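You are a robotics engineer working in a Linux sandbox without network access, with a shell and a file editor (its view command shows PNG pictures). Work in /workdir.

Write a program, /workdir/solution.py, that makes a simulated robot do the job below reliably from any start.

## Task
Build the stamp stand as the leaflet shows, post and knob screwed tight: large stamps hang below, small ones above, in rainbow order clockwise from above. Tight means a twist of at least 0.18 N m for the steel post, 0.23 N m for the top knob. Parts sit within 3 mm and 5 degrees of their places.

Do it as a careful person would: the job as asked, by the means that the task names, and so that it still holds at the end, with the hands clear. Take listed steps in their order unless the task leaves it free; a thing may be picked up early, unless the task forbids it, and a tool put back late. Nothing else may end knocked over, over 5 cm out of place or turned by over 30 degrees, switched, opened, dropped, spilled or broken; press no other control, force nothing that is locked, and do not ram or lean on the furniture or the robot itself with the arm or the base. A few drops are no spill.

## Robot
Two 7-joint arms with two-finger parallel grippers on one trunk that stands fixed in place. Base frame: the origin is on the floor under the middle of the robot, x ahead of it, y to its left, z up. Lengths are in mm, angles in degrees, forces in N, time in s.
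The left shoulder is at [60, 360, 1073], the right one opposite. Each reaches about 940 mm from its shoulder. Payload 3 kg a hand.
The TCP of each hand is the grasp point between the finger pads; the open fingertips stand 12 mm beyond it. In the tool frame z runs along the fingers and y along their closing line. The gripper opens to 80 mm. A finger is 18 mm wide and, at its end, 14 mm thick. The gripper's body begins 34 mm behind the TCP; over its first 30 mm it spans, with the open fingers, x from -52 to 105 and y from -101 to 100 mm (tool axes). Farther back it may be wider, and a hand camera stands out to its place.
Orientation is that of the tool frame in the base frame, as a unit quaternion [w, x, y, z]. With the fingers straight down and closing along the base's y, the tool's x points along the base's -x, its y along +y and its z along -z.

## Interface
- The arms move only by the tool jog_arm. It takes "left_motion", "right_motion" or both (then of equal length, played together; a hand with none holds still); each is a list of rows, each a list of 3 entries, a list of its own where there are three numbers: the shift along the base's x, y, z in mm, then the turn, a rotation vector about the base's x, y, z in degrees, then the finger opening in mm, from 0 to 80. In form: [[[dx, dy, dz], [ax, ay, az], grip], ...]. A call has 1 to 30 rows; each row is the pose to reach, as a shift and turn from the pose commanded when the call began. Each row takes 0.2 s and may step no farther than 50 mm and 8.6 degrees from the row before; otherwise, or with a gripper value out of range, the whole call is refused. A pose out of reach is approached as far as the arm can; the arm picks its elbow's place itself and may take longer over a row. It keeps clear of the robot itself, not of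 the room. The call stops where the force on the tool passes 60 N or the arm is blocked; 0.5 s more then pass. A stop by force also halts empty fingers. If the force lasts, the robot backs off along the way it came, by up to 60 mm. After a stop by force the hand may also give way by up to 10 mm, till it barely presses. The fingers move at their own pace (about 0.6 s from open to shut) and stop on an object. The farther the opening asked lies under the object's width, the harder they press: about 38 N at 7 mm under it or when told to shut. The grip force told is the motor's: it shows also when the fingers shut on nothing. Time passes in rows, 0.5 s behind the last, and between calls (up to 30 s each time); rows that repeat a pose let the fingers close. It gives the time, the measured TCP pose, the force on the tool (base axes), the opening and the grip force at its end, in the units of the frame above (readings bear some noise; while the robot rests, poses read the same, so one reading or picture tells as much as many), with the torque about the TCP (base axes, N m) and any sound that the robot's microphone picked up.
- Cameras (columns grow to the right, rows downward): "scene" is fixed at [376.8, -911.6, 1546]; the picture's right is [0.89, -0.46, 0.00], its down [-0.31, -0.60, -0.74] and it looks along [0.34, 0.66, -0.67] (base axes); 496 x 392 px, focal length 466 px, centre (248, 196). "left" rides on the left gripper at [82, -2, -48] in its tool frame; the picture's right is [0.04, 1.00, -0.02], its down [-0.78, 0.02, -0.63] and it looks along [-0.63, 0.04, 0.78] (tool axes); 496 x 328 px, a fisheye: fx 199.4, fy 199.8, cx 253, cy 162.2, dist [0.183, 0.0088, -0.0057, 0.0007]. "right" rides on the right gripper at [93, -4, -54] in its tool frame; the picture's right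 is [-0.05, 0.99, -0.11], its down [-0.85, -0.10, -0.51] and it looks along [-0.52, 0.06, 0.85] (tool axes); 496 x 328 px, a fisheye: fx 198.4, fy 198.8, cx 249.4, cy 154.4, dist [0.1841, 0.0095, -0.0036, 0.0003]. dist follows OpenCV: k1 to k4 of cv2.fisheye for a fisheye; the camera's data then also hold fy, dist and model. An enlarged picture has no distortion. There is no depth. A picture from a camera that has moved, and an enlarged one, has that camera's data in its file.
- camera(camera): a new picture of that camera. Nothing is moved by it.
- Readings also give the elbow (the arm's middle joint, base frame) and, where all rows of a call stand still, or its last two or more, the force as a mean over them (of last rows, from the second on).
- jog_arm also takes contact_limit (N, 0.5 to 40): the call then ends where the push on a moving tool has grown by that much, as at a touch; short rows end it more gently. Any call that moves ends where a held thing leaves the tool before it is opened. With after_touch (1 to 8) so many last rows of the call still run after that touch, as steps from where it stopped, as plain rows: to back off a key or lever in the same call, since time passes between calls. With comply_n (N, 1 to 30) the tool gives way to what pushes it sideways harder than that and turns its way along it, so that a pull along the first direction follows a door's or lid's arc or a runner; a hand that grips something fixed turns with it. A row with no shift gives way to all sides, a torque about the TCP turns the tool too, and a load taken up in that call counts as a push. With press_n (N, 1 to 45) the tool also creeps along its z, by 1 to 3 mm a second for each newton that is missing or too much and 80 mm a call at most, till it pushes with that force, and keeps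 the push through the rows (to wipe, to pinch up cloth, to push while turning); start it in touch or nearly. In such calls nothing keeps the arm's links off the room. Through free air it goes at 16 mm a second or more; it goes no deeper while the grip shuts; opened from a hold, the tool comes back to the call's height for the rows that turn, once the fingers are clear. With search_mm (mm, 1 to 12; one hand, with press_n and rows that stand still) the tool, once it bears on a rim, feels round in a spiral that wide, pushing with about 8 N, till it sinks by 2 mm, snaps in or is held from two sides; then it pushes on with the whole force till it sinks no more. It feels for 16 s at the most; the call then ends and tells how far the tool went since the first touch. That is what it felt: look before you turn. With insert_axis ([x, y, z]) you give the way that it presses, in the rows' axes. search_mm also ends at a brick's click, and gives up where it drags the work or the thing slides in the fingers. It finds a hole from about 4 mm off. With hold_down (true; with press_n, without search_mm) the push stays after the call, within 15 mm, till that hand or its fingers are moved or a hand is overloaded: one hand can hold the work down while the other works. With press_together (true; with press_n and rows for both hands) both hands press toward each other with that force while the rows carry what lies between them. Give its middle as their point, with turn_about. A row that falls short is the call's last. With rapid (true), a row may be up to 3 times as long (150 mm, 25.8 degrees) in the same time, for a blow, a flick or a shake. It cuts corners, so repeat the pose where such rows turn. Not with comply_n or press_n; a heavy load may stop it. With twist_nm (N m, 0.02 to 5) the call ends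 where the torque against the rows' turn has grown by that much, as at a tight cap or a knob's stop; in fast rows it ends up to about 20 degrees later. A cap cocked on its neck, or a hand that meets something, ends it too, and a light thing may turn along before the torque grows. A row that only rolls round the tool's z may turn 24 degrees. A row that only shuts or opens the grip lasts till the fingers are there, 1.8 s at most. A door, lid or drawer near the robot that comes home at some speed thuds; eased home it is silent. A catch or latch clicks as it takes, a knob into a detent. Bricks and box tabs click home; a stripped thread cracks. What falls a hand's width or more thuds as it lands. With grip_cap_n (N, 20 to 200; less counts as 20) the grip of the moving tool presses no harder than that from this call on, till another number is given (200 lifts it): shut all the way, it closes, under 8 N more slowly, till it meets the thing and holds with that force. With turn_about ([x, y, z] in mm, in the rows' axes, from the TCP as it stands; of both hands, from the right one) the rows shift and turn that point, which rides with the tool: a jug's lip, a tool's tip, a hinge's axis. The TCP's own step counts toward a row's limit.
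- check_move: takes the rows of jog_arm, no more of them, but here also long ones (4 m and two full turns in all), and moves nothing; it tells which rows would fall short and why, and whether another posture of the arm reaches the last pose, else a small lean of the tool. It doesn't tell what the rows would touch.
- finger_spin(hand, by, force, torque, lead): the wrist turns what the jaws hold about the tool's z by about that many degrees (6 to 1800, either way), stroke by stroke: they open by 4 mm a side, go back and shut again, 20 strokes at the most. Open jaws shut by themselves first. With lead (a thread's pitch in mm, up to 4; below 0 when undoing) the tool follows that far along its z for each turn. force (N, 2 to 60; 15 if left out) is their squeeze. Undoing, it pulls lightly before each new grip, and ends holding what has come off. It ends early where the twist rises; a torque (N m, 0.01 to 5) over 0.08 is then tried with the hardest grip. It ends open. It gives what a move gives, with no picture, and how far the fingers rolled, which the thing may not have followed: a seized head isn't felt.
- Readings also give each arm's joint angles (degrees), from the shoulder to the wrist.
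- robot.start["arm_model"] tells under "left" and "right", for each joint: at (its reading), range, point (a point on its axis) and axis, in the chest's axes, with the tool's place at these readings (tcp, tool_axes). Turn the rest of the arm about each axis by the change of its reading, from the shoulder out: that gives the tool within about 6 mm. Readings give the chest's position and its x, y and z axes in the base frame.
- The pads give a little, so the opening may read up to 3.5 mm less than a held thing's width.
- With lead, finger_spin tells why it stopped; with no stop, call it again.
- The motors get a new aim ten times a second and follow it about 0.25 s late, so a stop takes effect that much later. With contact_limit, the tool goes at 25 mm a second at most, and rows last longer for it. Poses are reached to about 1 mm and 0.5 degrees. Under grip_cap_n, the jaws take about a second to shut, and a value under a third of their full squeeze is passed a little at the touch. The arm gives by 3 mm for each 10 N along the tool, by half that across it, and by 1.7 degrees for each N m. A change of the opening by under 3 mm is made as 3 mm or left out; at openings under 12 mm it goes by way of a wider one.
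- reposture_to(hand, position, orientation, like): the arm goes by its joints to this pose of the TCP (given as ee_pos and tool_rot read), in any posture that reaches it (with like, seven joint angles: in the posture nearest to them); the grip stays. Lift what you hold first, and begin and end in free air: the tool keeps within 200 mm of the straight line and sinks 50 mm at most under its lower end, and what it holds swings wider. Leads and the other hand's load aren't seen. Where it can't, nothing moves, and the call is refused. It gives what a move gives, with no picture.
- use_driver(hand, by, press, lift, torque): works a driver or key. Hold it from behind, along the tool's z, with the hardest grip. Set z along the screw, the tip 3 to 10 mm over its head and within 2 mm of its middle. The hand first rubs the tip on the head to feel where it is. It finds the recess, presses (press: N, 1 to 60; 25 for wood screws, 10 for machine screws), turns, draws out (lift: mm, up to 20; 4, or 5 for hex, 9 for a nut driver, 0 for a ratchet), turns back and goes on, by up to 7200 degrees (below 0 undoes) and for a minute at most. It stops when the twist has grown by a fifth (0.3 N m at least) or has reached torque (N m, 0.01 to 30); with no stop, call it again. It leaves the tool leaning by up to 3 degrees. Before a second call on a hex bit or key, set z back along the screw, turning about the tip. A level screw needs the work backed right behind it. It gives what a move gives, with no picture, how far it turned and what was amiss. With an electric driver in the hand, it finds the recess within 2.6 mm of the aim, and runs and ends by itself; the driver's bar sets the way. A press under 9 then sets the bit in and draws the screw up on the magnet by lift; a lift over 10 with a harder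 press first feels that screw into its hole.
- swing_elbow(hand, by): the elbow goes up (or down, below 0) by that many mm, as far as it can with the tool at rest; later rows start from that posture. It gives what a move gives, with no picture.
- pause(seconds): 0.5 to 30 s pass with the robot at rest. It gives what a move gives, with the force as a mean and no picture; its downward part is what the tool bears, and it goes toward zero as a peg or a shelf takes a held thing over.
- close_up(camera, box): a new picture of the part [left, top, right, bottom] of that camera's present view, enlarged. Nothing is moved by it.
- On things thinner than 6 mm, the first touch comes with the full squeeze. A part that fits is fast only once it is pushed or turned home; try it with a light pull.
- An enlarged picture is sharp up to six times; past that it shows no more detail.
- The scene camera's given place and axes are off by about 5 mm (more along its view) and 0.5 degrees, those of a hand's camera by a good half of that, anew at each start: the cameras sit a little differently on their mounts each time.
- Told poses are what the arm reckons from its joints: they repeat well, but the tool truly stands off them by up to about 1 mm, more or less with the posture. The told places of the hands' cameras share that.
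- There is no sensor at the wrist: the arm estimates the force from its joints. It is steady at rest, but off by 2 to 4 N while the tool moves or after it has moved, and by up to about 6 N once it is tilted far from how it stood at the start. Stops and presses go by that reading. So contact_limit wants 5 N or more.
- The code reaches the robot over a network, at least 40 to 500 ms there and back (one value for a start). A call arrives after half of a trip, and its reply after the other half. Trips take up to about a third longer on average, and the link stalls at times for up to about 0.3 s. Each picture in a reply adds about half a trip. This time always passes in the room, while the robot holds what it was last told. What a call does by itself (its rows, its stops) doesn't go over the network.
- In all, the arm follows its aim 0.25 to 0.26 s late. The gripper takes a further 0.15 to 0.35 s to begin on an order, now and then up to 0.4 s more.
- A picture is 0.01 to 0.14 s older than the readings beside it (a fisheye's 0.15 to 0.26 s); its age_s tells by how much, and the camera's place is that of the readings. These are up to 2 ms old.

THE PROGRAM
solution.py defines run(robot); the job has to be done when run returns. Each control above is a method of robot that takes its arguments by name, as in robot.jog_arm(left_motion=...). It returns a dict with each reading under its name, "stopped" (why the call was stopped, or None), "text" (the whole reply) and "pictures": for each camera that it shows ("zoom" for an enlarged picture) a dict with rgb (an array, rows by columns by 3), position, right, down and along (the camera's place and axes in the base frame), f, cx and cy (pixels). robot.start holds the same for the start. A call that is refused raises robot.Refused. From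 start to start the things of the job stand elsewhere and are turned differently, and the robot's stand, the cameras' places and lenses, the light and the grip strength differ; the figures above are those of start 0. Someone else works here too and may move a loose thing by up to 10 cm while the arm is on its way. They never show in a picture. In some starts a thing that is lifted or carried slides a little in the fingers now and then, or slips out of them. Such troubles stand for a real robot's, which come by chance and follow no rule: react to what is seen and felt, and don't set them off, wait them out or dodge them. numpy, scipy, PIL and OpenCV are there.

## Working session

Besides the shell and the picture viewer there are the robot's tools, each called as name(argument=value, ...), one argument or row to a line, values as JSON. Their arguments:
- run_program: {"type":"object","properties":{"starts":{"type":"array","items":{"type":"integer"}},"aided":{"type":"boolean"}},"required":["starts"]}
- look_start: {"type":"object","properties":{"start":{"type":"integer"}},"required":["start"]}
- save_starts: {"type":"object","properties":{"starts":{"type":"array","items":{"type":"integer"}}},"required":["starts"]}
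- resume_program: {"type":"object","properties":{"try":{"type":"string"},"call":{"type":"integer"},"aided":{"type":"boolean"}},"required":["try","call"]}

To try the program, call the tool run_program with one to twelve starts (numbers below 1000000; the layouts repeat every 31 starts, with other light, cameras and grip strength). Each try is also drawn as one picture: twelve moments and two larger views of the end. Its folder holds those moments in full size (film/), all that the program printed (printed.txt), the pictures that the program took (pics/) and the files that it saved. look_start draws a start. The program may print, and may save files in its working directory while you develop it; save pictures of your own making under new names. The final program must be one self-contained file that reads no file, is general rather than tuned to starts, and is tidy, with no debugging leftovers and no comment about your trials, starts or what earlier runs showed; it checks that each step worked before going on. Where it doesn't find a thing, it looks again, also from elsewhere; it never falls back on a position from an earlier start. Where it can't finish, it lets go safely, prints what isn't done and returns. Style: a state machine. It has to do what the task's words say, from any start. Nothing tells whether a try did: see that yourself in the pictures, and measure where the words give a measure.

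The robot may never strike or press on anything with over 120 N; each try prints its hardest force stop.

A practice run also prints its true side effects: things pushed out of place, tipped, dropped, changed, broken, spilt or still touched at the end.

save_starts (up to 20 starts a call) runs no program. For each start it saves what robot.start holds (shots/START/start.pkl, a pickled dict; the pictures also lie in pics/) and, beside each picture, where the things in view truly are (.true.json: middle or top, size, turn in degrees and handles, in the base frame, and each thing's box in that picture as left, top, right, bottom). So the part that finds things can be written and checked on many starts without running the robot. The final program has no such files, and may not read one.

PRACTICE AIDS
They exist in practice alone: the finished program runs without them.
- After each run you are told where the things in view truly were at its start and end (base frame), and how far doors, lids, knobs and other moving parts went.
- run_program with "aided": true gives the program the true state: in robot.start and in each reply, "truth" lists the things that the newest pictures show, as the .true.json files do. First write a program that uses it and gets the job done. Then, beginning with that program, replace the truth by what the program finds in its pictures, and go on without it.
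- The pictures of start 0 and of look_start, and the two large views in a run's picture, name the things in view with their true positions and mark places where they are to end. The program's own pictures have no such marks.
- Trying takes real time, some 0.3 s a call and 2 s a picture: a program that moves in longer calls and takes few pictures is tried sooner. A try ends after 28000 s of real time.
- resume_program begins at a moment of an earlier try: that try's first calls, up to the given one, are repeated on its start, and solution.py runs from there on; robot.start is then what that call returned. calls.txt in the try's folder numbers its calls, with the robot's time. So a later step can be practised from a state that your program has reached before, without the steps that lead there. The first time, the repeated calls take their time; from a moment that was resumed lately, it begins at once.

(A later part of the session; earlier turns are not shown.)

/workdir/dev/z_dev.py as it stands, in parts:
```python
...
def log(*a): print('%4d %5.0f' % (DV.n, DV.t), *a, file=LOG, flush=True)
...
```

run_program(
  starts=[0,1,2,3,4,5,7,8,10,14],
  aided=true,
)

```text
start 0: the program ran to its end; ended at 1266 s after 657 calls; force stops 0; side effects: none; picture: runs/013_start0/film.png
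truly, at the start (base frame, mm): stamp stand foot middle [663.0, -42.0, 806.0], turned -103.0 degrees; large slotted disc middle [552.0, 104.0, 761.0], turned -56.0 degrees; large red stamp middle [522.0, -48.0, 787.0], turned -106.0 degrees; large orange stamp middle [764.0, -322.0, 787.0], turned -53.0 degrees; large yellow stamp middle [678.0, -327.0, 787.0], turned 82.0 degrees; large green stamp middle [587.0, -311.0, 787.0], turned 92.0 degrees; large blue stamp middle [911.0, -284.0, 787.0], turned -138.0 degrees; large purple stamp middle [689.0, -191.0, 787.0], turned 121.0 degrees; small slotted disc middle [772.0, -549.0, 761.0], turned 142.0 degrees; small red stamp middle [721.0, -406.0, 787.0], turned 118.0 degrees; small orange stamp middle [696.0, -245.0, 787.0], turned 12.0 degrees; small yellow stamp middle [577.0, -195.0, 787.0], turned -62.0 degrees; small green stamp middle [633.0, -233.0, 787.0], turned -23.0 degrees; small blue stamp middle [598.0, -447.0, 787.0], turned 61.0 degrees; small purple stamp middle [677.0, -435.0, 787.0], turned -94.0 degrees; steel post middle [682.0, 143.0, 817.0], turned 39.0 degrees
truly, at the end (base frame, mm): stamp stand foot middle [663.0, -46.0, 806.0], turned -164.0 degrees; large slotted disc middle [663.0, -45.0, 839.0], turned -130.0 degrees; large red stamp middle [654.0, -104.0, 822.0], turned -84.0 degrees; large orange stamp middle [608.0, -66.0, 822.0], turned -31.0 degrees; large yellow stamp middle [617.0, -9.0, 822.0], turned 32.0 degrees; large green stamp middle [672.0, 12.0, 822.0], turned 7.0 degrees; large blue stamp middle [717.0, -24.0, 822.0], turned 87.0 degrees; large purple stamp middle [708.0, -82.0, 822.0], turned 179.0 degrees; small slotted disc middle [663.0, -46.0, 932.0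], turned -139.0 degrees; small red stamp middle [648.0, -88.0, 915.0], turned -158.0 degrees; small orange stamp middle [618.0, -53.0, 915.0], turned 11.0 degrees; small yellow stamp middle [577.0, -195.0, 787.0], turned -62.0 degrees; small green stamp middle [679.0, -3.0, 915.0], turned 26.0 degrees; small blue stamp middle [598.0, -447.0, 787.0], turned 61.0 degrees; small purple stamp middle [693.0, -79.0, 915.0], turned 63.0 degrees; steel post middle [663.0, -46.0, 899.0], turned 63.0 degrees
Not found: the stand.
Not done: the small yellow stamp isn't on the stand; the small blue stamp isn't on the stand; the large orange stamp is off its place; the large green stamp is off its place; the large red stamp is off its place; the large blue stamp is off its place; the large purple stamp is off its place; the small disc is off its place.

start 1: the program ran to its end; ended at 1040 s after 657 calls; force stops 0; side effects: none; picture: runs/013_start1/film.png
truly, at the start (base frame, mm): stamp stand foot middle [610.0, -168.0, 798.0], turned -122.0 degrees; large slotted disc middle [517.0, 55.0, 749.0], turned -77.0 degrees; large red stamp middle [480.0, -417.0, 778.0], turned 72.0 degrees; large orange stamp middle [771.0, -421.0, 778.0], turned -112.0 degrees; large yellow stamp middle [467.0, -234.0, 778.0], turned 45.0 degrees; large green stamp middle [787.0, -512.0, 778.0], turned 14.0 degrees; large blue stamp middle [669.0, -384.0, 778.0], turned -89.0 degrees; large purple stamp middle [602.0, -305.0, 778.0], turned -128.0 degrees; small slotted disc middle [535.0, -589.0, 749.0], turned -159.0 degrees; small red stamp middle [707.0, -571.0, 778.0], turned 144.0 degrees; small orange stamp middle [436.0, -68.0, 778.0], turned -120.0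 degrees; small yellow stamp middle [618.0, -443.0, 778.0], turned 119.0 degrees; small green stamp middle [601.0, -389.0, 778.0], turned -156.0 degrees; small blue stamp middle [442.0, -350.0, 778.0], turned 109.0 degrees; small purple stamp middle [512.0, -299.0, 778.0], turned -160.0 degrees; steel post middle [658.0, 59.0, 810.0], turned -132.0 degrees
truly, at the end (base frame, mm): stamp stand foot middle [613.0, -156.0, 798.0], turned -147.0 degrees; large slotted disc middle [614.0, -157.0, 834.0], turned -113.0 degrees; large red stamp middle [480.0, -417.0, 778.0], turned 72.0 degrees; large orange stamp middle [621.0, -220.0, 816.0], turned -72.0 degrees; large yellow stamp middle [563.0, -196.0, 815.0], turned 95.0 degrees; large green stamp middle [554.0, -131.0, 815.0], turned 3.0 degrees; large blue stamp middle [606.0, -93.0, 815.0], turned -135.0 degrees; large purple stamp middle [665.0, -118.0, 816.0], turned -89.0 degrees; small slotted disc middle [535.0, -589.0, 749.0], turned -159.0 degrees; small red stamp middle [707.0, -571.0, 778.0], turned 144.0 degrees; small orange stamp middle [436.0, -68.0, 778.0], turned -120.0 degrees; small yellow stamp middle [618.0, -443.0, 778.0], turned 119.0 degrees; small green stamp middle [601.0, -389.0, 778.0], turned -156.0 degrees; small blue stamp middle [442.0, -350.0, 778.0], turned 109.0 degrees; small purple stamp middle [512.0, -299.0, 778.0], turned -160.0 degrees; steel post middle [613.0, -156.0, 900.0], turned -146.0 degrees
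Not found: the stand.
Not done: the small disc isn't on the stand; the large red stamp isn't on the stand; the small yellow stamp isn't on the stand; the small orange stamp isn't on the stand; the small red stamp isn't on the stand; the small green stamp isn't on the stand; the small purple stamp isn't on the stand; the small blue stamp isn't on the stand; the knob isn't on the stand; the large green stamp is off its place; the large yellow stamp is off its place; the large blue stamp is off its place; the large purple stamp is off its place.

start 2: the program ran to its end; ended at 1008 s after 612 calls; force stops 0; side effects: none; picture: runs/013_start2/film.png
truly, at the start (base frame, mm): stamp stand foot middle [640.0, -47.0, 813.0], turned 119.0 degrees; large slotted disc middle [509.0, 141.0, 764.0], turned -85.0 degrees; large red stamp middle [589.0, -339.0, 793.0], turned 63.0 degrees; large orange stamp middle [626.0, -211.0, 793.0], turned -85.0 degrees; large yellow stamp middle [551.0, -218.0, 793.0], turned -2.0 degrees; large green stamp middle [661.0, -340.0, 793.0], turned 152.0 degrees; large blue stamp middle [763.0, -286.0, 793.0], turned -168.0 degrees; large purple stamp middle [873.0, -277.0, 793.0], turned -120.0 degrees; small slotted disc middle [767.0, -561.0, 764.0], turned 157.0 degrees; small red stamp middle [837.0, -359.0, 793.0], turned 1.0 degrees; small orange stamp middle [555.0, -279.0, 793.0], turned -148.0 degrees; small yellow stamp middle [486.0, -110.0, 793.0], turned -87.0 degrees; small green stamp middle [668.0, -181.0, 793.0], turned -7.0 degrees; small blue stamp middle [551.0, -154.0, 793.0], turned 174.0 degrees; small purple stamp middle [481.0, -27.0, 793.0], turned -89.0 degrees; steel post middle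 [644.0, 175.0, 825.0], turned 52.0 degrees
truly, at the end (base frame, mm): stamp stand foot middle [644.0, -47.0, 813.0], turned -120.0 degrees; large slotted disc middle [643.0, -46.0, 849.0], turned 11.0 degrees; large red stamp middle [632.0, 17.0, 830.0], turned 31.0 degrees; large orange stamp middle [691.0, -4.0, 830.0], turned 89.0 degrees; large yellow stamp middle [703.0, -67.0, 830.0], turned 123.0 degrees; large green stamp middle [655.0, -109.0, 830.0], turned -84.0 degrees; large blue stamp middle [595.0, -88.0, 830.0], turned -103.0 degrees; large purple stamp middle [583.0, -26.0, 830.0], turned 174.0 degrees; small slotted disc middle [644.0, -47.0, 951.0], turned -171.0 degrees; small red stamp middle [637.0, 3.0, 933.0], turned -56.0 degrees; small orange stamp middle [683.0, -14.0, 933.0], turned -110.0 degrees; small yellow stamp middle [691.0, -64.0, 933.0], turned 23.0 degrees; small green stamp middle [652.0, -96.0, 933.0], turned 31.0 degrees; small blue stamp middle [605.0, -77.0, 933.0], turned -161.0 degrees; small purple stamp middle [598.0, -29.0, 933.0], turned -87.0 degrees; steel post middle [644.0, -47.0, 915.0], turned -87.0 degrees
The stamp stand is built.

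start 3: the program ran to its end; ended at 1371 s after 759 calls; force stops 0; side effects: none; picture: runs/013_start3/film.png
truly, at the start (base frame, mm): stamp stand foot middle [625.0, -116.0, 811.0], turned 8.0 degrees; large slotted disc middle [497.0, 128.0, 761.0], turned -167.0 degrees; large red stamp middle [476.0, -95.0, 791.0], turned 75.0 degrees; large orange stamp middle [537.0, -535.0, 791.0], turned 11.0 degrees; large yellow stamp middle [673.0, -273.0, 791.0], turned -66.0 degrees; large green stamp middle [551.0, -325.0, 791.0], turned 21.0 degrees; large blue stamp middle [500.0, -171.0, 791.0], turned -85.0 degrees; large purple stamp middle [575.0, -242.0, 791.0], turned 147.0 degrees; small slotted disc middle [706.0, -588.0, 761.0], turned -60.0 degrees; small red stamp middle [710.0, -333.0, 791.0], turned 46.0 degrees; small orange stamp middle [638.0, -393.0, 791.0], turned -126.0 degrees; small yellow stamp middle [633.0, -339.0, 791.0], turned 63.0 degrees; small green stamp middle [762.0, -442.0, 791.0], turned 124.0 degrees; small blue stamp middle [519.0, -275.0, 791.0], turned 20.0 degrees; small purple stamp middle [546.0, -435.0, 791.0], turned -118.0 degrees; steel post middle [629.0, 144.0, 824.0], turned -91.0 degrees
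truly, at the end (base frame, mm): stamp stand foot middle [621.0, -115.0, 811.0], turned -33.0 degrees; large slotted disc middle [621.0, -116.0, 848.0], turned 126.0 degrees; large red stamp middle [628.0, -180.0, 829.0], turned 77.0 degrees; large orange stamp middle [569.0, -154.0, 829.0], turned 70.0 degrees; large yellow stamp middle [560.0, -89.0, 829.0], turned -135.0 degrees; large green stamp middle [614.0, -50.0, 829.0], turned 0.0 degrees; large blue stamp middle [674.0, -76.0, 829.0], turned 157.0 degrees; large purple stamp middle [681.0, -142.0, 829.0], turned -117.0 degrees; small slotted disc middle [621.0, -115.0, 952.0], turned 6.0 degrees; small red stamp middle [627.0, -164.0, 933.0], turned 154.0 degrees; small orange stamp middle [579.0, -145.0, 933.0], turned -55.0 degrees; small yellow stamp middle [574.0, -94.0, 933.0], turned 26.0 degrees; small green stamp middle [617.0, -64.0, 933.0], turned -127.0 degrees; small blue stamp middle [663.0, -84.0, 933.0], turned 57.0 degrees; small purple stamp middle [668.0, -134.0, 933.0], turned 64.0 degrees; steel post middle [621.0, -115.0, 915.0], turned 85.0 degrees
The stamp stand is built.

start 4: the program ran to its end; ended at 929 s after 765 calls; force stops 0; side effects: none; picture: runs/013_start4/film.png
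truly, at the start (base frame, mm): stamp stand foot middle [512.0, -200.0, 806.0], turned -96.0 degrees; large slotted disc middle [404.0, 33.0, 757.0], turned 33.0 degrees; large red stamp middle [436.0, -338.0, 786.0], turned -77.0 degrees; large orange stamp middle [664.0, -464.0, 786.0], turned -28.0 degrees; large yellow stamp middle [362.0, -155.0, 786.0], turned 179.0 degrees; large green stamp middle [376.0, -284.0, 786.0], turned -96.0 degrees; large blue stamp middle [619.0, -524.0, 786.0], turned -95.0 degrees; large purple stamp middle [388.0, -630.0, 786.0], turned -57.0 degrees; small slotted disc middle [553.0, -703.0, 757.0], turned -153.0 degrees; small red stamp middle [508.0, -338.0, 786.0], turned -80.0 degrees; small orange stamp middle [566.0, -84.0, 786.0], turned -3.0 degrees; small yellow stamp middle [389.0, -396.0, 786.0], turned -177.0 degrees; small green stamp middle [477.0, -415.0, 786.0], turned -156.0 degrees; small blue stamp middle [595.0, -308.0, 786.0], turned 137.0 degrees; small purple stamp middle [598.0, -432.0, 786.0], turned -161.0 degrees; steel post middle [566.0, 59.0, 819.0], turned -7.0 degrees
truly, at the end (base frame, mm): stamp stand foot middle [513.0, -202.0, 806.0], turned -132.0 degrees; large slotted disc middle [514.0, -202.0, 843.0], turned -28.0 degrees; large red stamp middle [551.0, -257.0, 824.0], turned -26.0 degrees; large orange stamp middle [721.0, -395.0, 766.0], turned -42.0 degrees; large yellow stamp middle [449.0, -205.0, 824.0], turned -119.0 degrees; large green stamp middle [479.0, -147.0, 824.0], turned -130.0 degrees; large blue stamp middle [544.0, -145.0, 824.0], turned -164.0 degrees; large purple stamp middle [580.0, -198.0, 824.0], turned -66.0 degrees; small slotted disc middle [553.0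, -703.0, 757.0], turned -153.0 degrees; small red stamp middle [508.0, -338.0, 786.0], turned -80.0 degrees; small orange stamp middle [566.0, -84.0, 786.0], turned -3.0 degrees; small yellow stamp middle [389.0, -396.0, 786.0], turned -177.0 degrees; small green stamp middle [477.0, -415.0, 786.0], turned -156.0 degrees; small blue stamp middle [577.0, -373.0, 786.0], turned 144.0 degrees; small purple stamp middle [554.0, -483.0, 786.0], turned -160.0 degrees; steel post middle [513.0, -202.0, 910.0], turned -19.0 degrees
Giving up: the right arm didn't arrive (stopped in row 5 (right hand): the held thing left the tool; the commanded pose is now the measured one).
Not done: the small disc isn't on the stand; the small orange stamp isn't on the stand; the small red stamp isn't on the stand; the small yellow stamp isn't on the stand; the small green stamp isn't on the stand; the knob isn't on the stand; the large orange stamp isn't on the stand; the small purple stamp isn't on the stand; the small blue stamp isn't on the stand.

start 5: the program ran to its end; ended at 665 s after 475 calls; force stops 0; side effects: none; picture: runs/013_start5/film.png
truly, at the start (base frame, mm): stamp stand foot middle [655.0, -62.0, 817.0], turned 91.0 degrees; large slotted disc middle [602.0, 134.0, 768.0], turned -5.0 degrees; large red stamp middle [664.0, -246.0, 797.0], turned -109.0 degrees; large orange stamp middle [737.0, -310.0, 797.0], turned -85.0 degrees; large yellow stamp middle [898.0, -355.0, 797.0], turned 3.0 degrees; large green stamp middle [838.0, -405.0, 797.0], turned 5.0 degrees; large blue stamp middle [655.0, -355.0, 797.0], turned 97.0 degrees; large purple stamp middle [800.0, -176.0, 797.0], turned -46.0 degrees; small slotted disc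 middle [780.0, -581.0, 768.0], turned -73.0 degrees; small red stamp middle [822.0, -296.0, 797.0], turned -114.0 degrees; small orange stamp middle [732.0, -434.0, 797.0], turned -175.0 degrees; small yellow stamp middle [677.0, -294.0, 797.0], turned -88.0 degrees; small green stamp middle [800.0, -77.0, 797.0], turned 54.0 degrees; small blue stamp middle [599.0, -237.0, 797.0], turned 132.0 degrees; small purple stamp middle [748.0, -241.0, 797.0], turned 101.0 degrees; steel post middle [743.0, 170.0, 829.0], turned 28.0 degrees
truly, at the end (base frame, mm): stamp stand foot middle [658.0, -61.0, 817.0], turned -83.0 degrees; large slotted disc middle [658.0, -61.0, 853.0], turned 169.0 degrees; large red stamp middle [597.0, -82.0, 835.0], turned -43.0 degrees; large orange stamp middle [609.0, -18.0, 835.0], turned -135.0 degrees; large yellow stamp middle [671.0, 2.0, 835.0], turned -106.0 degrees; large green stamp middle [720.0, -41.0, 835.0], turned -135.0 degrees; large blue stamp middle [707.0, -105.0, 835.0], turned -122.0 degrees; large purple stamp middle [646.0, -125.0, 835.0], turned 82.0 degrees; small slotted disc middle [657.0, -62.0, 956.0], turned -12.0 degrees; small red stamp middle [822.0, -296.0, 797.0], turned -114.0 degrees; small orange stamp middle [732.0, -434.0, 797.0], turned -175.0 degrees; small yellow stamp middle [677.0, -294.0, 797.0], turned -88.0 degrees; small green stamp middle [800.0, -77.0, 797.0], turned 54.0 degrees; small blue stamp middle [599.0, -237.0, 797.0], turned 132.0 degrees; small purple stamp middle [748.0, -241.0, 797.0], turned 101.0 degrees; steel post middle [658.0, -61.0, 919.0], turned -112.0 degrees
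Giving up: the knob can't be gripped.
Not done: the small yellow stamp isn't on the stand; the small orange stamp isn't on the stand; the small red stamp isn't on the stand; the small green stamp isn't on the stand; the small blue stamp isn't on the stand; the small purple stamp isn't on the stand; the knob isn't on the stand.

start 7: the program ran to its end; ended at 775 s after 613 calls; force stops 0; side effects: none; picture: runs/013_start7/film.png
truly, at the start (base frame, mm): stamp stand foot middle [678.0, -68.0, 811.0], turned -56.0 degrees; large slotted disc middle [519.0, 126.0, 766.0], turned -54.0 degrees; large red stamp middle [504.0, -208.0, 793.0], turned 7.0 degrees; large orange stamp middle [932.0, -243.0, 793.0], turned -122.0 degrees; large yellow stamp middle [684.0, -188.0, 793.0], turned -58.0 degrees; large green stamp middle [579.0, -341.0, 793.0], turned -55.0 degrees; large blue stamp middle [647.0, -325.0, 793.0], turned -138.0 degrees; large purple stamp middle [785.0, -251.0, 793.0], turned -81.0 degrees; small slotted disc middle [701.0, -445.0, 766.0], turned 22.0 degrees; small red stamp middle [755.0, -180.0, 793.0], turned 154.0 degrees; small orange stamp middle [537.0, -2.0, 793.0], turned -60.0 degrees; small yellow stamp middle [620.0, -248.0, 793.0], turned -107.0 degrees; small green stamp middle [747.0, -305.0, 793.0], turned -110.0 degrees; small blue stamp middle [551.0, -177.0, 793.0], turned -128.0 degrees; small purple stamp middle [593.0, -204.0, 793.0], turned -70.0 degrees; steel post middle [661.0, 190.0, 822.0], turned 136.0 degrees
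truly, at the end (base frame, mm): stamp stand foot middle [678.0, -67.0, 811.0], turned -113.0 degrees; large slotted disc middle [678.0, -67.0, 844.0], turned -147.0 degrees; large red stamp middle [651.0, -121.0, 827.0], turned 15.0 degrees; large orange stamp middle [618.0, -70.0, 827.0], turned -93.0 degrees; large yellow stamp middle [645.0, -17.0, 827.0], turned -126.0 degrees; large green stamp middle [705.0, -14.0, 827.0], turned -159.0 degrees; large blue stamp middle [737.0, -65.0, 827.0], turned 107.0 degrees; large purple stamp middle [611.0, -407.0, 793.0], turned 34.0 degrees; small slotted disc middle [757.0, -408.0, 766.0], turned 5.0 degrees; small red stamp middle [756.0, -180.0, 793.0], turned 153.0 degrees; small orange stamp middle [537.0, -2.0, 793.0], turned -60.0 degrees; small yellow stamp middle [620.0, -248.0, 793.0], turned -107.0 degrees; small green stamp middle [747.0, -305.0, 793.0], turned -110.0 degrees; small blue stamp middle [551.0, -177.0, 793.0], turned -128.0 degrees; small purple stamp middle [593.0, -204.0, 793.0], turned -70.0 degrees; steel post middle [678.0, -67.0, 904.0], turned -101.0 degrees
Giving up: the large purple stamp met something before its slot.
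Not done: the small red stamp isn't on the stand; the small orange stamp isn't on the stand; the small yellow stamp isn't on the stand; the small green stamp isn't on the stand; the small blue stamp isn't on the stand; the small purple stamp isn't on the stand; the knob isn't on the stand; the small disc isn't on the stand; the large purple stamp isn't on the stand.

start 8: the program ran to its end; ended at 815 s after 570 calls; force stops 0; side effects: none; picture: runs/013_start8/film.png
truly, at the start (base frame, mm): stamp stand foot middle [724.0, -109.0, 805.0], turned -63.0 degrees; large slotted disc middle [613.0, 92.0, 756.0], turned -79.0 degrees; large red stamp middle [633.0, -290.0, 785.0], turned -43.0 degrees; large orange stamp middle [940.0, -386.0, 785.0], turned 105.0 degrees; large yellow stamp middle [584.0, -145.0, 785.0], turned 50.0 degrees; large green stamp middle [610.0, -235.0, 785.0], turned 8.0 degrees; large blue stamp middle [771.0, -355.0, 785.0], turned 167.0 degrees; large purple stamp middle [729.0, -258.0, 785.0], turned -104.0 degrees; small slotted disc middle [925.0, -539.0, 756.0], turned 154.0 degrees; small red stamp middle [655.0, -492.0, 785.0], turned 78.0 degrees; small orange stamp middle [813.0, -289.0, 785.0], turned -67.0 degrees; small yellow stamp middle [825.0, -244.0, 785.0], turned 50.0 degrees; small green stamp middle [595.0, -376.0, 785.0], turned 3.0 degrees; small blue stamp middle [613.0, -436.0, 785.0], turned -69.0 degrees; small purple stamp middle [766.0, -445.0, 785.0], turned -13.0 degrees; steel post middle [738.0, 184.0, 817.0], turned 41.0 degrees
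truly, at the end (base frame, mm): stamp stand foot middle [722.0, -108.0, 805.0], turned -89.0 degrees; large slotted disc middle [723.0, -108.0, 840.0], turned -120.0 degrees; large red stamp middle [779.0, -139.0, 822.0], turned 23.0 degrees; large orange stamp middle [725.0, -171.0, 822.0], turned 149.0 degrees; large yellow stamp middle [670.0, -141.0, 822.0], turned 46.0 degrees; large green stamp middle [668.0, -79.0, 822.0], turned -21.0 degrees; large blue stamp middle [722.0, -46.0, 822.0], turned 103.0 degrees; large purple stamp middle [777.0, -76.0, 822.0], turned 132.0 degrees; small slotted disc middle [925.0, -539.0, 756.0], turned 154.0 degrees; small red stamp middle [655.0, -492.0, 785.0], turned 78.0 degrees; small orange stamp middle [813.0, -289.0, 785.0], turned -67.0 degrees; small yellow stamp middle [825.0, -244.0, 785.0], turned 50.0 degrees; small green stamp middle [595.0, -376.0, 785.0], turned 3.0 degrees; small blue stamp middle [613.0, -436.0, 785.0], turned -69.0 degrees; small purple stamp middle [766.0, -445.0, 785.0], turned -13.0 degrees; steel post middle [722.0, -108.0, 905.0], turned 128.0 degrees
Not found: the stand.
Not done: the small disc isn't on the stand; the small yellow stamp isn't on the stand; the small orange stamp isn't on the stand; the small red stamp isn't on the stand; the small green stamp isn't on the stand; the small blue stamp isn't on the stand; the small purple stamp isn't on the stand; the knob isn't on the stand; the large green stamp is off its place; the large yellow stamp is off its place; the large blue stamp is off its place; the large orange stamp is off its place; the large purple stamp is off its place; the large red stamp is off its place.

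start 10: the program ran to its end; ended at 1252 s after 713 calls; force stops 0; side effects: none; picture: runs/013_start10/film.png
truly, at the start (base frame, mm): stamp stand foot middle [794.0, 122.0, 799.0], turned -79.0 degrees; large slotted disc middle [678.0, 359.0, 753.0], turned -94.0 degrees; large red stamp middle [711.0, -38.0, 781.0], turned 63.0 degrees; large orange stamp middle [944.0, -219.0, 781.0], turned 151.0 degrees; large yellow stamp middle [630.0, -233.0, 781.0], turned 31.0 degrees; large green stamp middle [693.0, 71.0, 781.0], turned 168.0 degrees; large blue stamp middle [805.0, -89.0, 781.0], turned -16.0 degrees; large purple stamp middle [817.0, 1.0, 781.0], turned -101.0 degrees; small slotted disc middle [753.0, -280.0, 753.0], turned -169.0 degrees; small red stamp middle [853.0, -290.0, 781.0], turned -161.0 degrees; small orange stamp middle [747.0, -146.0, 781.0], turned 80.0 degrees; small yellow stamp middle [619.0, -24.0, 781.0], turned 52.0 degrees; small green stamp middle [610.0, 209.0, 781.0], turned -122.0 degrees; small blue stamp middle [614.0, 68.0, 781.0], turned 172.0 degrees; small purple stamp middle [824.0, -148.0, 781.0], turned -128.0 degrees; steel post middle [817.0, 349.0, 811.0], turned 115.0 degrees
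truly, at the end (base frame, mm): stamp stand foot middle [791.0, 128.0, 799.0], turned -9.0 degrees; large slotted disc middle [791.0, 129.0, 833.0], turned -49.0 degrees; large red stamp middle [836.0, 169.0, 816.0], turned -99.0 degrees; large orange stamp middle [847.0, 109.0, 816.0], turned -24.0 degrees; large yellow stamp middle [801.0, 70.0, 816.0], turned 122.0 degrees; large green stamp middle [744.0, 91.0, 816.0], turned -162.0 degrees; large blue stamp middle [733.0, 149.0, 816.0], turned -24.0 degrees; large purple stamp middle [780.0, 189.0, 816.0], turned 109.0 degrees; small slotted disc middle [792.0, 128.0, 928.0], turned 7.0 degrees; small red stamp middle [830.0, 156.0, 911.0], turned 56.0 degrees; small orange stamp middle [836.0, 110.0, 911.0], turned -59.0 degrees; small yellow stamp middle [797.0, 82.0, 911.0], turned -137.0 degrees; small green stamp middle [755.0, 101.0, 911.0], turned 76.0 degrees; small blue stamp middle [749.0, 145.0, 911.0], turned 169.0 degrees; small purple stamp middle [785.0, 175.0, 911.0], turned 111.0 degrees; steel post middle [791.0, 128.0, 894.0], turned -19.0 degrees
The stamp stand is built.

start 14: the program ran to its end; ended at 1170 s after 667 calls; force stops 0; side effects: none; picture: runs/013_start14/film.png
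truly, at the start (base frame, mm): stamp stand foot middle [635.0, -51.0, 803.0], turned -67.0 degrees; large slotted disc middle [469.0, 134.0, 758.0], turned 179.0 degrees; large red stamp middle [542.0, -259.0, 785.0], turned -81.0 degrees; large orange stamp middle [848.0, -292.0, 785.0], turned 2.0 degrees; large yellow stamp middle [674.0, -191.0, 785.0], turned -176.0 degrees; large green stamp middle [562.0, -317.0, 785.0], turned -90.0 degrees; large blue stamp middle [466.0, -150.0, 785.0], turned -63.0 degrees; large purple stamp middle [689.0, -321.0, 785.0], turned -122.0 degrees; small slotted disc middle [694.0, -480.0, 758.0], turned -66.0 degrees; small red stamp middle [743.0, -272.0, 785.0], turned -85.0 degrees; small orange stamp middle [594.0, -488.0, 785.0], turned 104.0 degrees; small yellow stamp middle [617.0, -349.0, 785.0], turned 103.0 degrees; small green stamp middle [932.0, -327.0, 785.0], turned 110.0 degrees; small blue stamp middle [518.0, -378.0, 785.0], turned -130.0 degrees; small purple stamp middle [535.0, -195.0, 785.0], turned 26.0 degrees; steel post middle [591.0, 168.0, 815.0], turned -6.0 degrees
truly, at the end (base frame, mm): stamp stand foot middle [639.0, -53.0, 803.0], turned -3.0 degrees; large slotted disc middle [639.0, -53.0, 837.0], turned -141.0 degrees; large red stamp middle [697.0, -42.0, 819.0], turned 87.0 degrees; large orange stamp middle [677.0, -98.0, 819.0], turned 73.0 degrees; large yellow stamp middle [618.0, -109.0, 819.0], turned -153.0 degrees; large green stamp middle [580.0, -63.0, 819.0], turned -67.0 degrees; large blue stamp middle [600.0, -8.0, 819.0], turned 68.0 degrees; large purple stamp middle [660.0, 3.0, 819.0], turned 140.0 degrees; small slotted disc middle [639.0, -53.0, 931.0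], turned 158.0 degrees; small red stamp middle [684.0, -47.0, 914.0], turned 90.0 degrees; small orange stamp middle [667.0, -89.0, 914.0], turned -115.0 degrees; small yellow stamp middle [621.0, -96.0, 914.0], turned -22.0 degrees; small green stamp middle [592.0, -60.0, 914.0], turned 82.0 degrees; small blue stamp middle [610.0, -18.0, 914.0], turned -157.0 degrees; small purple stamp middle [655.0, -10.0, 914.0], turned -97.0 degrees; steel post middle [639.0, -53.0, 897.0], turned -96.0 degrees
Giving up: the right arm has no way to the small green stamp.
The stamp stand is built.
```

```bash
cd /workdir/dev; cat > tr <<'E'
#!/bin/bash
# tr RUNPATTERN : compact list of troubles, adjusts, relays
for d in /workdir/runs/$1; do echo "== $(basename $d) $(tail -1 $d/log.txt | sed 's/  */ /g')"; grep -E 'TROUBLE|ADJUST|SET_DOWN|SEARCH|CRASH|TURN_STAND|search_mm|reposture' $d/log.txt | sed -e 's/TROUBLE Trouble//;s/ (stopped in row [0-9]* ([a-z]* hand)//;s/; the comm.*//;s/[()"]//g' -e "s/'//g;s/the //g;s/ stamp//g;s/ right$//;s/ left$//;s/large /L/g;s/small /S/g" | awk '{n=$1; $1="";$2=""; sub(/^ +/,""); if($0~/search_mm/)$0="search_mm"; if($0=="SEARCH None")next; if(!($0 in c))o[k++]=$0; c[$0]=c[$0] " " n} END{for(i=0;i<k;i++) printf "%s:%s | ", substr(o[i],1,70), substr(c[o[i]],1,40); print ""}'; done
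E
chmod +x tr; ./tr '013_*'
```

```text
== 013_start0  657 1266 END cpu 42
search_mm: 92 114 381 | ADJUST Lblue: 269 275 | things have moved near Lblue: 273 | TURN_STAND Lpurple: 289 | ADJUST Sred: 536 | things have moved near Sred: 542 | SEARCH Sred: 544 | 
== 013_start1  657 1040 END cpu 37
right arm didnt arrive: held thing left tool: 72 | Ldisc didnt go onto its stud: 80 | SEARCH Ldisc: 84 | search_mm: 115 137 148 177 188 217 228 257 268 297 | post didnt go onto its stud: 138 149 178 189 218 229 258 269 298 309 | SET_DOWN post: 152 192 232 272 312 | SEARCH Lorange: 544 | 
== 013_start10  713 1252 END cpu 39
TURN_STAND Lpurple: 208 | ADJUST Lpurple: 267 327 | ADJUST Lorange: 301 | SET_DOWN Sdisc: 353 | SET_DOWN Sgreen: 399 417 435 | search_mm: 462 | TURN_STAND Sblue: 662 | 
== 013_start14  667 1169 END cpu 33
search_mm: 105 359 | TURN_STAND Lpurple: 263 | knob didnt go onto its stud: 360 | TURN_STAND Sgreen: 569 | right arm has no way to Sgreen: 607 610 613 616 619 622 625 628 631 634 | 
== 013_start2  612 1008 END cpu 39
right arm has no way to Lred: 201 | SET_DOWN Lred: 203 | TURN_STAND Lred: 231 | TURN_STAND Lpurple: 288 | right arm has no way to Sgreen: 501 503 505 507 | SET_DOWN Sgreen: 509 | 
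== 013_start3  759 1371 END cpu 46
TURN_STAND Lpurple: 229 247 265 303 | search_mm: 398 409 438 449 478 489 518 | knob didnt go onto its stud: 399 410 439 450 479 490 | SET_DOWN knob: 413 453 493 | ADJUST Sorange: 743 | 
== 013_start4  765 929 END cpu 32
TURN_STAND Lorange: 263 | right arm didnt arrive: held thing left tool: 292 323 372 405 598 | SET_DOWN Spurple: 305 336 354 385 403 | SET_DOWN Sblue: 418 436 454 472 490 508 526 544 562 580 | 
== 013_start5  475 664 END cpu 31
Ldisc didnt go onto its stud: 79 | SET_DOWN Ldisc: 82 | right arm has no way to Lred: 290 | SET_DOWN Lred: 292 | TURN_STAND Lred: 300 | ADJUST Lgreen: 349 | ADJUST Lyellow: 363 | ADJUST Lblue: 377 | ADJUST Lorange: 392 | knob cant be gripped: 432 434 436 438 440 442 444 446 448 450 | 
== 013_start7  613 775 END cpu 32
Lred met something before its slot: 225 233 259 267 293 | SET_DOWN Lred: 236 270 | TURN_STAND Lpurple: 326 | Lpurple met something before its slot: 359 367 393 401 427 435 461 469 536 544 | SET_DOWN Lpurple: 370 404 438 472 547 569 603 | right arm didnt arrive: held thing left tool: 492 | SET_DOWN Sdisc: 507 | SEARCH Sdisc: 517 | 
== 013_start8  570 815 END cpu 43
search_mm: 104 | ADJUST Lpurple: 270 | TURN_STAND Lred: 284 302 320 338 | SEARCH Lred: 385 | ADJUST Lgreen: 414 450 | things have moved near Lgreen: 420 456 | SEARCH Lgreen: 422 458 | 
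```

```bash
cd /workdir/dev; W=190 ./lg 013_start1 66 150 a | sed 's/ q \[.*\] / /' | grep -v 'CHOOSE\|RECOVER\|DELIVER'
```

```text
 67 90 . r 8 (cl 10) [517,54.8,782.8] F [-1.3,-1.6,-0.6] Mz -0.02 gap 43.9 0.2 
 70 93 . r 5 (cl 10) [517.6,55,757.8] F [-0.3,-1.8,0.1] Mz 0.2 gap 43.9 0.1 
 71 95 . r 1 [517.6,54.9,757.6] F [-0.4,-1.9,-0.3] Mz 0.2 gap 30.5 47.8 
 72 96 ! r 5 [517.2,55,795.9] F [0.6,-0.2,-1.2] Mz -0.03 gap 20.4 0.1 stopped in row 5: the held thing left the tool
 72 96 TROUBLE Trouble("the right arm didnt arrive (stopped in row 5: the held thing left the tool
 74 97 hold large disc 0.19 tcp shift [0. 0. 0.] rot [0. 0. 0.] err [ 0. -0.4 37.9] tilt 0 yaw -76.0 dyaw -0.5
 74 97 MOUNT large disc right
 76 101 . r 12 [610.2,-167.5,890.5] F [0.1,-0.8,-0.8] Mz 0.08 gap 0.0 32.8 
 78 102 hold large disc 0.09 tcp shift [0. 0. 0.] rot [0. 0. 0.] err [ 92.8 -222.6 132.6] tilt 0 yaw -76.0 dyaw -24.4
 78 102 way [array([ 610.4,-167.6,890.9]),array([ 610.4,-167.6,843.1])]
 79 104 . r 3 (cl 6) [610.8,-167.9,879.5] F [0.1,-1.6,0.7] Mz 0.09 gap 0.0 32.7 
 80 106 ! r 17 (cl 6) [610.7,-167.7,867.4] F [0.4,-2.4,-1.6] Mz 0.13 gap 0.0 33.2 stopped in row 8: force; the 
 80 106 TROUBLE Trouble("the large disc didnt go onto its stud")
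 80 106 LOST large disc 0.98 [ 610.5 -168. 850.1] [-0. 0. 1.] err [ 93.4 -223. 109.4] tilt 0 yaw -76.0 dyaw -24.4
 81 107 . r 1 [610.4,-167.5,867.2] F [0.5,-2.1,0] Mz 0.01 gap 44.2 0.1 
 82 109 . r 5 [610.6,-167.6,906.9] F [0.4,-2.1,-2.2] Mz -0.06 gap 44.2 0.1 
 84 110 stand foot True 0.99 el 0.93 moved [ 0.4 0.1 -0.3] 0.0 err [0.5 0.3 0.3] tilt 0 yaw -122.0
 84 110 placed large disc False 0.08 off [ 0. -0.2 24.5] 0.0 err [ 93.4 -223. 109.4] tilt 0 yaw -76.0 dyaw -24.4
 84 110 SEARCH large disc right
 86 112 . r 4 [544.6,-191.6,970.7] F [1.1,-2.3,-0.9] Mz -0.1 gap 44.2 0.0 
 88 113 stand foot True 0.96 el 0.88 moved [-0.1 0.4 -0.4] 0.0 err [ 0.3 0.7 -0.1] tilt 0 yaw -122.0
 88 113 placed large disc False 0.14 off [ 0.2 -0.6 24.9] 0.0 err [ 93.4 -223. 109.4] tilt 0 yaw -76.0 dyaw -24.4
 90 116 . r 12 [622,-237.7,970.2] F [-0.6,-0.7,-1.1] Mz 0.04 gap 44.2 0.0 
 92 117 stand foot True 1.00 el 0.87 moved [-0.8 -0.6 -0.1] 0.0 err [-0.5 0.1 -0.2] tilt 0 yaw -122.0
 92 117 placed large disc False 0.06 off [ 0.9 0.1 25. ] 0.0 err [ 93.4 -223. 109.4] tilt 0 yaw -76.0 dyaw -24.4
 92 117 FOUND large disc 0.97 [515.3 53.4 740.3] [0. 0. 1.] err [-1.7 -1.6 -0.4] tilt 0 yaw -76.0 dyaw 0.1
 92 117 plan turn 0 (large disc,right,0,6,(0.1)) cpu 0.0
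 92 117 FETCH large disc right
 94 121 . r 11 [609.3,-167.7,894.5] F [-0.4,-0.8,-0.8] Mz -0.01 gap 44.2 0.1 
 96 122 stand foot True 0.98 el 0.92 moved [ 0.7 -0.5 0.6] 0.0 err [ 0.2 -0.4 0.4] tilt 0 yaw -122.0
 98 125 . r 11 [515.6,53.7,817.7] F [-1,-1.8,0.2] Mz -0.02 gap 44.2 0.0 
 101 129 . r 8 (cl 10) [517.2,54.5,782.5] F [0.1,-1.5,1.5] Mz 0.14 gap 44.2 0.0 
 104 132 . r 5 (cl 10) [517.4,54.5,758] F [0.5,-0.4,-2] Mz 0.07 gap 44.2 0.1 
 105 133 . r 1 [517.4,54.5,757.9] F [0.3,-1.4,-2.2] Mz 0.02 gap 30.5 47.5 
 106 135 . r 5 [516.8,54.6,798.4] F [0.5,-0.9,-4.7] Mz -0.14 gap 30.5 48.6 
 108 136 hold large disc 0.96 tcp shift [-0.1 -0.1 0.1] rot [ 0. -0.1 -0.2] err [ 0.5 -0.5 -0.2] tilt 0 yaw -76.0 dyaw 0.3
 108 136 MOUNT large disc right
 110 140 . r 12 [610.8,-168.8,891.2] F [0.4,-1.3,-4.1] Mz 0.06 gap 30.5 47.7 
 112 141 hold large disc 0.95 tcp shift [-0.1 0. 0. ] rot [ 0. 0. -0.] err [-0.3 -0.8 0.1] tilt 0 yaw -100.0 dyaw 0.0
 112 141 way [array([ 610.4,-168.2,891.2]),array([ 610.4,-168.2,843.4])]
 113 142 . r 3 (cl 6) [610,-168.4,878.6] F [1.2,-1.5,-3.9] Mz 0.09 gap 30.5 47.9 
 114 144 ! r 16 (cl 6) [610.4,-168.3,872.1] F [1.5,-0.7,-3.6] Mz 0.23 gap 28.8 48.0 stopped in row 5: force; the 
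 115 163 ! r 4 (press_n,8) (search_mm,5) (insert_axis,[0,0,-1]) [612.7,-163.5,842.8] F [-7.7,0.3,7.8] Mz -0.04 gap 28.8 48.0 the right tool went since the first t
 116 164 ! r 2 (cl 6) [613.3,-164,842.8] F [-2.2,-0.8,-1.7] Mz -0.01 gap 28.8 48.2 stopped in row 2: force; the 
 117 165 . r 1 [614,-164.4,842.8] F [0.4,-2,0.2] Mz -0.09 gap 41.8 0.1 
 118 167 . r 7 [613.9,-164.3,902.5] F [0,-0.4,-0.6] Mz -0.14 gap 41.8 0.0 
 118 167 CHECK large disc right
 120 168 placed large disc True 0.96 off [ 4.2 4.7 -0.3] 0.0 err [ 0.3 0.5 -0.3] tilt 0 yaw -88.0 dyaw 0.1
 120 168 plan turn 0 (post,right,0,1,(0.8)) cpu 0.0
 120 168 FETCH post right
 122 170 . r 7 [656.7,60.5,897.2] F [-0.2,1.1,0.1] Mz -0.03 gap 38.6 0.1 
 125 174 . r 8 (cl 10) [658.9,59.5,862.1] F [-0.5,-1.6,-0.3] Mz 0.1 gap 38.6 0.1 
 128 177 . r 5 (cl 10) [658.6,59,837.7] F [-0.8,0.2,-0.4] Mz 0.09 gap 38.6 0.0 
 129 178 . r 1 [657.8,58.3,837.2] F [-1.6,-1.6,-0.7] Mz 0.03 gap 25.4 47.9 
 130 180 . r 5 [658.3,58.7,877.2] F [0.3,-1.2,-5.2] Mz -0.1 gap 25.4 48.0 
 130 180 MOUNT post right
 132 183 . r 11 [608.6,-169.1,958.1] F [1.6,-1.1,-3.2] Mz 0.0 gap 25.4 47.8 
 134 184 hold post 0.93 tcp shift [-0.3 -0.3 -0.3] rot [ 0. 0.7 -0. ] err [ 0.8 -0. 0.1] tilt 0 yaw -154.0
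 134 184 stand large disc True 0.98 el 0.89 moved [0.1 0. 0. ] -0.0 err [ 0.4 0.5 -0.2] tilt 0 yaw -88.0 dyaw 0.1
 134 184 way [array([ 609.1,-168.5,957.7]),array([ 609.1,-168.5,926.2])]
 135 185 . r 3 (cl 6) [609.8,-168.7,946.4] F [-0.2,-1.8,-2.6] Mz 0.01 gap 25.4 47.7 
 136 187 ! r 10 (cl 6) [609.5,-168.1,939.4] F [-0.2,-0.6,-3.9] Mz 0.01 gap 25.4 47.7 stopped in row 5: force; the 
 137 204 ! r 4 (press_n,8) (search_mm,5) (insert_axis,[0,0,-1]) [611.9,-162.4,938.5] F [-2,-2.2,3.7] Mz 0.03 gap 25.4 47.9 the right tool went since the first tou
 138 205 ! r 7 (cl 6) [611.4,-162.3,938.5] F [-0.8,-0.8,-2.8] Mz 0.06 gap 25.4 47.9 stopped in row 3: force; the 
 138 205 TROUBLE Trouble("the post didnt go onto its stud")
 139 206 . r 3 [609.9,-168.9,957] F [0.2,-1.8,-4.2] Mz -0.03 gap 25.4 48.0 
 141 207 hold post 0.93 tcp shift [-1.3 0.1 -0.5] rot [-0. 2.8 -0. ] err [ 2. 0.5 -0.5] tilt 2 yaw -157.0
 141 207 stand large disc True 0.98 el 0.89 moved [ 0.2 -0.3 -0. ] -0.0 err [ 0.6 0.2 -0.3] tilt 0 yaw -88.0 dyaw 0.0
 141 207 MOUNT post right
 143 208 . r 1 [607.7,-169.4,957.9] F [-0.3,-2.2,-4.4] Mz -0.01 gap 25.4 47.6 
 145 210 hold post 0.88 tcp shift [ 0. -0. -0.] rot [-0. -0. -0.] err [ 1.2 0.1 -0.4] tilt 2 yaw -157.0
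 145 210 stand large disc True 0.98 el 0.88 moved [-0.1 0.1 0.1] -0.1 err [ 0.5 0.3 -0.2] tilt 0 yaw -88.0 dyaw -0.1
 145 210 way [array([ 608. ,-169. ,957.1]),array([ 608. ,-169. ,925.6])]
 146 211 . r 3 (cl 6) [607.7,-169.3,945.1] F [0.5,-2.1,-4] Mz 0.08 gap 25.4 47.6 
 147 213 ! r 10 (cl 6) [608.6,-169,938.2] F [0.7,-0.2,-3.2] Mz 0.0 gap 25.4 48.0 stopped in row 4: force; the 
 148 230 ! r 4 (press_n,8) (search_mm,5) (insert_axis,[0,0,-1]) [611.2,-163.5,937.7] F [-1.8,-0.4,5] Mz -0.05 gap 25.4 48.2 the right tool went since the first to
 149 231 ! r 7 (cl 6) [611.7,-163.4,937.8] F [0.8,-1.7,-2.6] Mz -0.06 gap 25.4 47.4 stopped in row 3: force; the 
 149 231 TROUBLE Trouble("the post didnt go onto its stud")
 150 232 . r 3 [608.2,-170.1,956.9] F [0.3,-1.7,-4.9] Mz -0.06 gap 25.4 48.0 
```

```bash
cd /workdir/runs; for x in "0 92" "0 114" "0 381" "8 104" "10 462" "14 105" "14 359" "3 398" "3 438" "3 518" "5 79"; do set -- $x; echo "== $x"; awk -v a=$(($2-3)) -v b=$(($2+1)) '$1>=a && $1<=b' 013_start$1/log.txt | grep -v 'RECOVER\|SCREW\|TROUBLE' | sed -e 's/ q \[[^]]*\]//;s/  */ /g;s/array//g;s/(.contact_limit., 6.0)//;s/(.press_n.*-1.0\])//;s/stopped in row.*//;s/tcp shift.*err/err/;s/the [a-z]* tool went since the first touch//;s/ el .*err/ err/;s/ Mz [-0-9.]*//' | cut -d' ' -f2,4- | cut -c1-210; done
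```

```text
== 0 92
89 hold large disc 0.93 err [-0.4 -0.2 -1.6] tilt 0 yaw -68.0 dyaw 0.3
89 way [([663.5, -42. , 894.1]), ([663.5, -42. , 848.8])]
90 . l 3  [664.0, -41.9, 882.3] F [-0.2, 0.3, -2.1] gap 27.4 38.3 
91 ! l 16  [663.7, -42.1, 873.5] F [0.5, 0.9, -1.2] gap 27.4 37.8 
92 ! l 4  [662.2, -39.9, 848.2] F [0.7, -0.1, -1.5] gap 27.4 38.3 
93 ! l 2  [662.1, -40.1, 848.2] F [0.5, -0.5, -1.1] gap 27.4 38.1 
== 0 114
111 hold post 0.95 err [-0. -0.9 -0.5] tilt 0 yaw 26.0
111 stand large disc True 0.98 err [ 0.1 -0.7 -1.2] tilt 0 yaw -68.0 dyaw 0.1
111 way [([663.5, -42.1, 949.3]), ([663.5, -42.1, 919.1])]
112 . l 3  [663.5, -42.1, 936.7] F [-0.7, 0.0, -2.2] gap 23.3 37.4 
113 ! l 9  [663.6, -42.1, 931.3] F [-0.4, -0.7, -1.3] gap 23.3 38.3 
114 ! l 4  [662.9, -40.4, 925.4] F [-0.4, 0.0, -1.5] gap 23.3 37.5 
115 ! l 5  [662.9, -40.4, 925.4] F [0.3, -0.1, -1.4] gap 23.3 37.8 
115 RUN_DOWN post left
== 0 381
378 hold knob 0.89 tcp shift [0.1 0.2 0.1] rot [-0. 0. 0.] 
378 stand small disc True 0.97 err [-0.2 -0.5 -0.5] tilt 0 yaw 167.0 dyaw 0.6
378 way [([664.1, -46. , 990.4]), ([664.1, -46. , 961.4])]
379 . r 3  [664.2, -46.1, 978.4] F [-0.7, -0.1, 0.5] gap 29.1 38.4 
380 ! r 9  [664.2, -46.0, 972.8] F [-2.6, -0.6, 2.8] gap 29.1 37.8 
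381 ! r 4  [660.3, -46.4, 969.2] F [3.8, -0.7, 8.6] gap 28.7 36.5 : [-4.2, -0.5, -3.5]
382 ! r 5  [661.8, -46.1, 968.8] F [2.2, 0.3, 1.4] gap 28.7 37.0 
382 RUN_DOWN knob right
== 8 104
101 hold post 0.89 err [ 0. -0.3 -0.7] tilt 0 yaw 16.0
101 stand large disc True 0.96 err [ 0.3 -0.2 -0.3] tilt 0 yaw -91.0 dyaw -0.1
101 way [([ 724.5, -108.7, 960.8]), ([ 724.5, -108.7, 929.8])]
102 . l 3  [724.8, -108.9, 948.3] F [-1.1, 0.0, -2.1] gap 25.0 59.6 
103 ! l 10  [724.5, -108.8, 943.0] F [-2.2, 0.5, -0.2] gap 25.0 59.8 
104 ! l 4  [724.1, -109.5, 936.3] F [-2.0, -0.3, -0.8] gap 25.0 59.6 
105 ! l 5  [724.1, -109.5, 936.3] F [-2.5, -0.4, -1.8] gap 25.0 59.7 
== 10 462
459 hold knob 0.92 tcp shift [-0.6 -0.5 -0.1] rot [-0. 3.4 -0. ] 
459 stand small disc True 0.94 err [ 0.6 -1.5 0.2] tilt 0 yaw -177.0 dyaw 0.2
459 way [([793.1, 121.8, 987. ]), ([793.1, 121.8, 957.6])]
460 . r 3  [792.9, 122.6, 976.1] F [0.8, -0.8, 0.7] gap 29.1 54.2 
461 ! r 10  [793.2, 122.3, 968.3] F [-0.4, -1.7, 2.8] gap 29.1 54.3 
462 ! r 4  [795.6, 122.4, 964.5] F [-0.7, 7.4, 7.2] gap 29.1 54.3 : [2.3, 0.3, -3.8]
463 ! r 5  [795.2, 123.5, 964.5] F [-0.7, 0.2, 0.9] gap 29.1 53.9 
== 14 105
102 hold post 0.97 err [-0.4 0.8 1.4] tilt 0 yaw -13.0
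102 stand large disc True 0.95 err [0.3 0.2 0.3] tilt 0 yaw 155.0 dyaw 0.3
102 way [([635.2, -49.9, 949.2]), ([635.2, -49.9, 919.2])]
103 . l 3  [635.3, -50.0, 937.1] F [-2.1, 0.7, -0.9] gap 23.4 55.0 
104 ! l 9  [634.9, -49.9, 931.0] F [-1.7, 0.0, 0.5] gap 23.4 54.6 
105 ! l 4  [634.6, -50.3, 925.2] F [-2.2, -0.7, -0.9] gap 23.4 54.4 
106 ! l 5  [634.6, -50.3, 925.2] F [-2.0, -0.6, -1.4] gap 23.4 54.6 
106 RUN_DOWN post left
== 14 359
356 hold knob 0.00 tcp shift [ 0. -0. 0.] rot [0. 0. 0.] 
356 stand small disc True 0.97 err [-0.7 -0.3 0.5] tilt 0 yaw -24.0 dyaw 0.1
356 way [([635.9, -51.3, 990.8]), ([635.9, -51.3, 961.4])]
357 . l 3  [635.9, -51.6, 978.4] F [2.4, 1.8, 1.4] gap 29.1 54.9 
358 ! l 9  [636.2, -51.4, 972.3] F [0.3, -0.1, 0.4] gap 29.1 55.3 
359 ! l 4  [632.2, -49.9, 970.9] F [6.6, -2.8, -1.3] gap 29.1 55.0 
360 ! l 6  [633.5, -50.6, 970.6] F [5.5, -1.2, -1.7] gap 29.1 54.5 
== 3 398
395 hold knob 0.92 tcp shift [-0.1 -0.2 -0.8] rot [-0. -0.8 -0. ] 
395 stand small disc True 0.96 err [-0.3 -0.4 -0.6] tilt 0 yaw 6.0 dyaw -0.1
395 way [([ 621.4, -115.1, 1013.4]), ([ 621.4, -115.1, 983.1])]
396 . l 3  [622.1, -115.3, 1001.7] F [2.1, -0.5, 0.3] gap 32.1 54.6 
397 ! l 10  [620.8, -114.8, 993.1] F [1.8, 0.8, 0.6] gap 32.1 55.2 
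398 ! l 4  [620.7, -114.8, 993.1] F [3.7, -0.5, 8.4] gap 32.1 54.0 : [-0.1, 0.1, 0.0]
399 ! l 6  [620.7, -114.8, 993.1] F [2.3, -0.1, 1.0] gap 32.1 54.5 
== 3 438
435 hold knob 0.90 tcp shift [ 0.1 -0.7 -0.1] rot [ 0. -0.5 -0. ] 
435 stand small disc True 0.97 err [-0.2 -0.1 -0.9] tilt 0 yaw 6.0 dyaw -0.1
435 way [([ 621.1, -114.1, 1012.6]), ([ 621.1, -114.1, 982.3])]
436 . l 3  [621.8, -114.0, 1001.1] F [0.8, 0.9, -0.8] gap 32.2 54.7 
437 ! l 10  [620.5, -114.3, 991.9] F [1.9, 1.1, 0.9] gap 32.1 55.5 
438 ! l 4  [620.5, -114.3, 991.9] F [0.2, 1.4, 2.6] gap 32.1 54.9 
439 ! l 6  [620.5, -114.4, 991.9] F [1.9, 0.5, 2.3] gap 32.3 55.4 
== 3 518
515 hold knob 0.89 tcp shift [ 0.1 -1.1 -0.3] rot [-0. -0.5 -0. ] 
515 stand small disc True 0.97 err [ 0.1 -0.7 -0.7] tilt 0 yaw 6.0 dyaw -0.1
515 way [([ 621.4, -113.3, 1012.9]), ([ 621.4, -113.3, 982.6])]
516 . l 3  [621.6, -114.2, 1001.0] F [0.3, 0.2, 0.4] gap 32.0 55.6 
517 ! l 9  [621.4, -114.0, 994.9] F [1.3, 0.6, -0.1] gap 32.0 55.5 
518 ! l 4  [620.6, -114.5, 991.7] F [1.1, -0.9, 0.8] gap 31.9 55.3 
519 ! l 6  [620.6, -114.5, 991.7] F [0.5, 0.5, 0.5] gap 31.9 55.1 
519 RUN_DOWN knob left
== 5 79
77 hold large disc 0.96 err [-0.3 -0.7 0.7] tilt 0 yaw -16.0 dyaw -0.4
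77 way [([655.6, -62.1, 911.5]), ([655.6, -62.1, 863.5])]
78 . l 3  [655.7, -62.2, 899.0] F [0.0, -0.3, -1.0] gap 29.0 46.6 
79 . l 16  [655.7, -62.6, 863.5] F [0.3, 0.5, 4.7] gap 29.0 47.2 
80 . l 5 [655.6, -61.5, 908.0] F [-0.3, -1.4, -0.7] gap 29.0 47.4 
```

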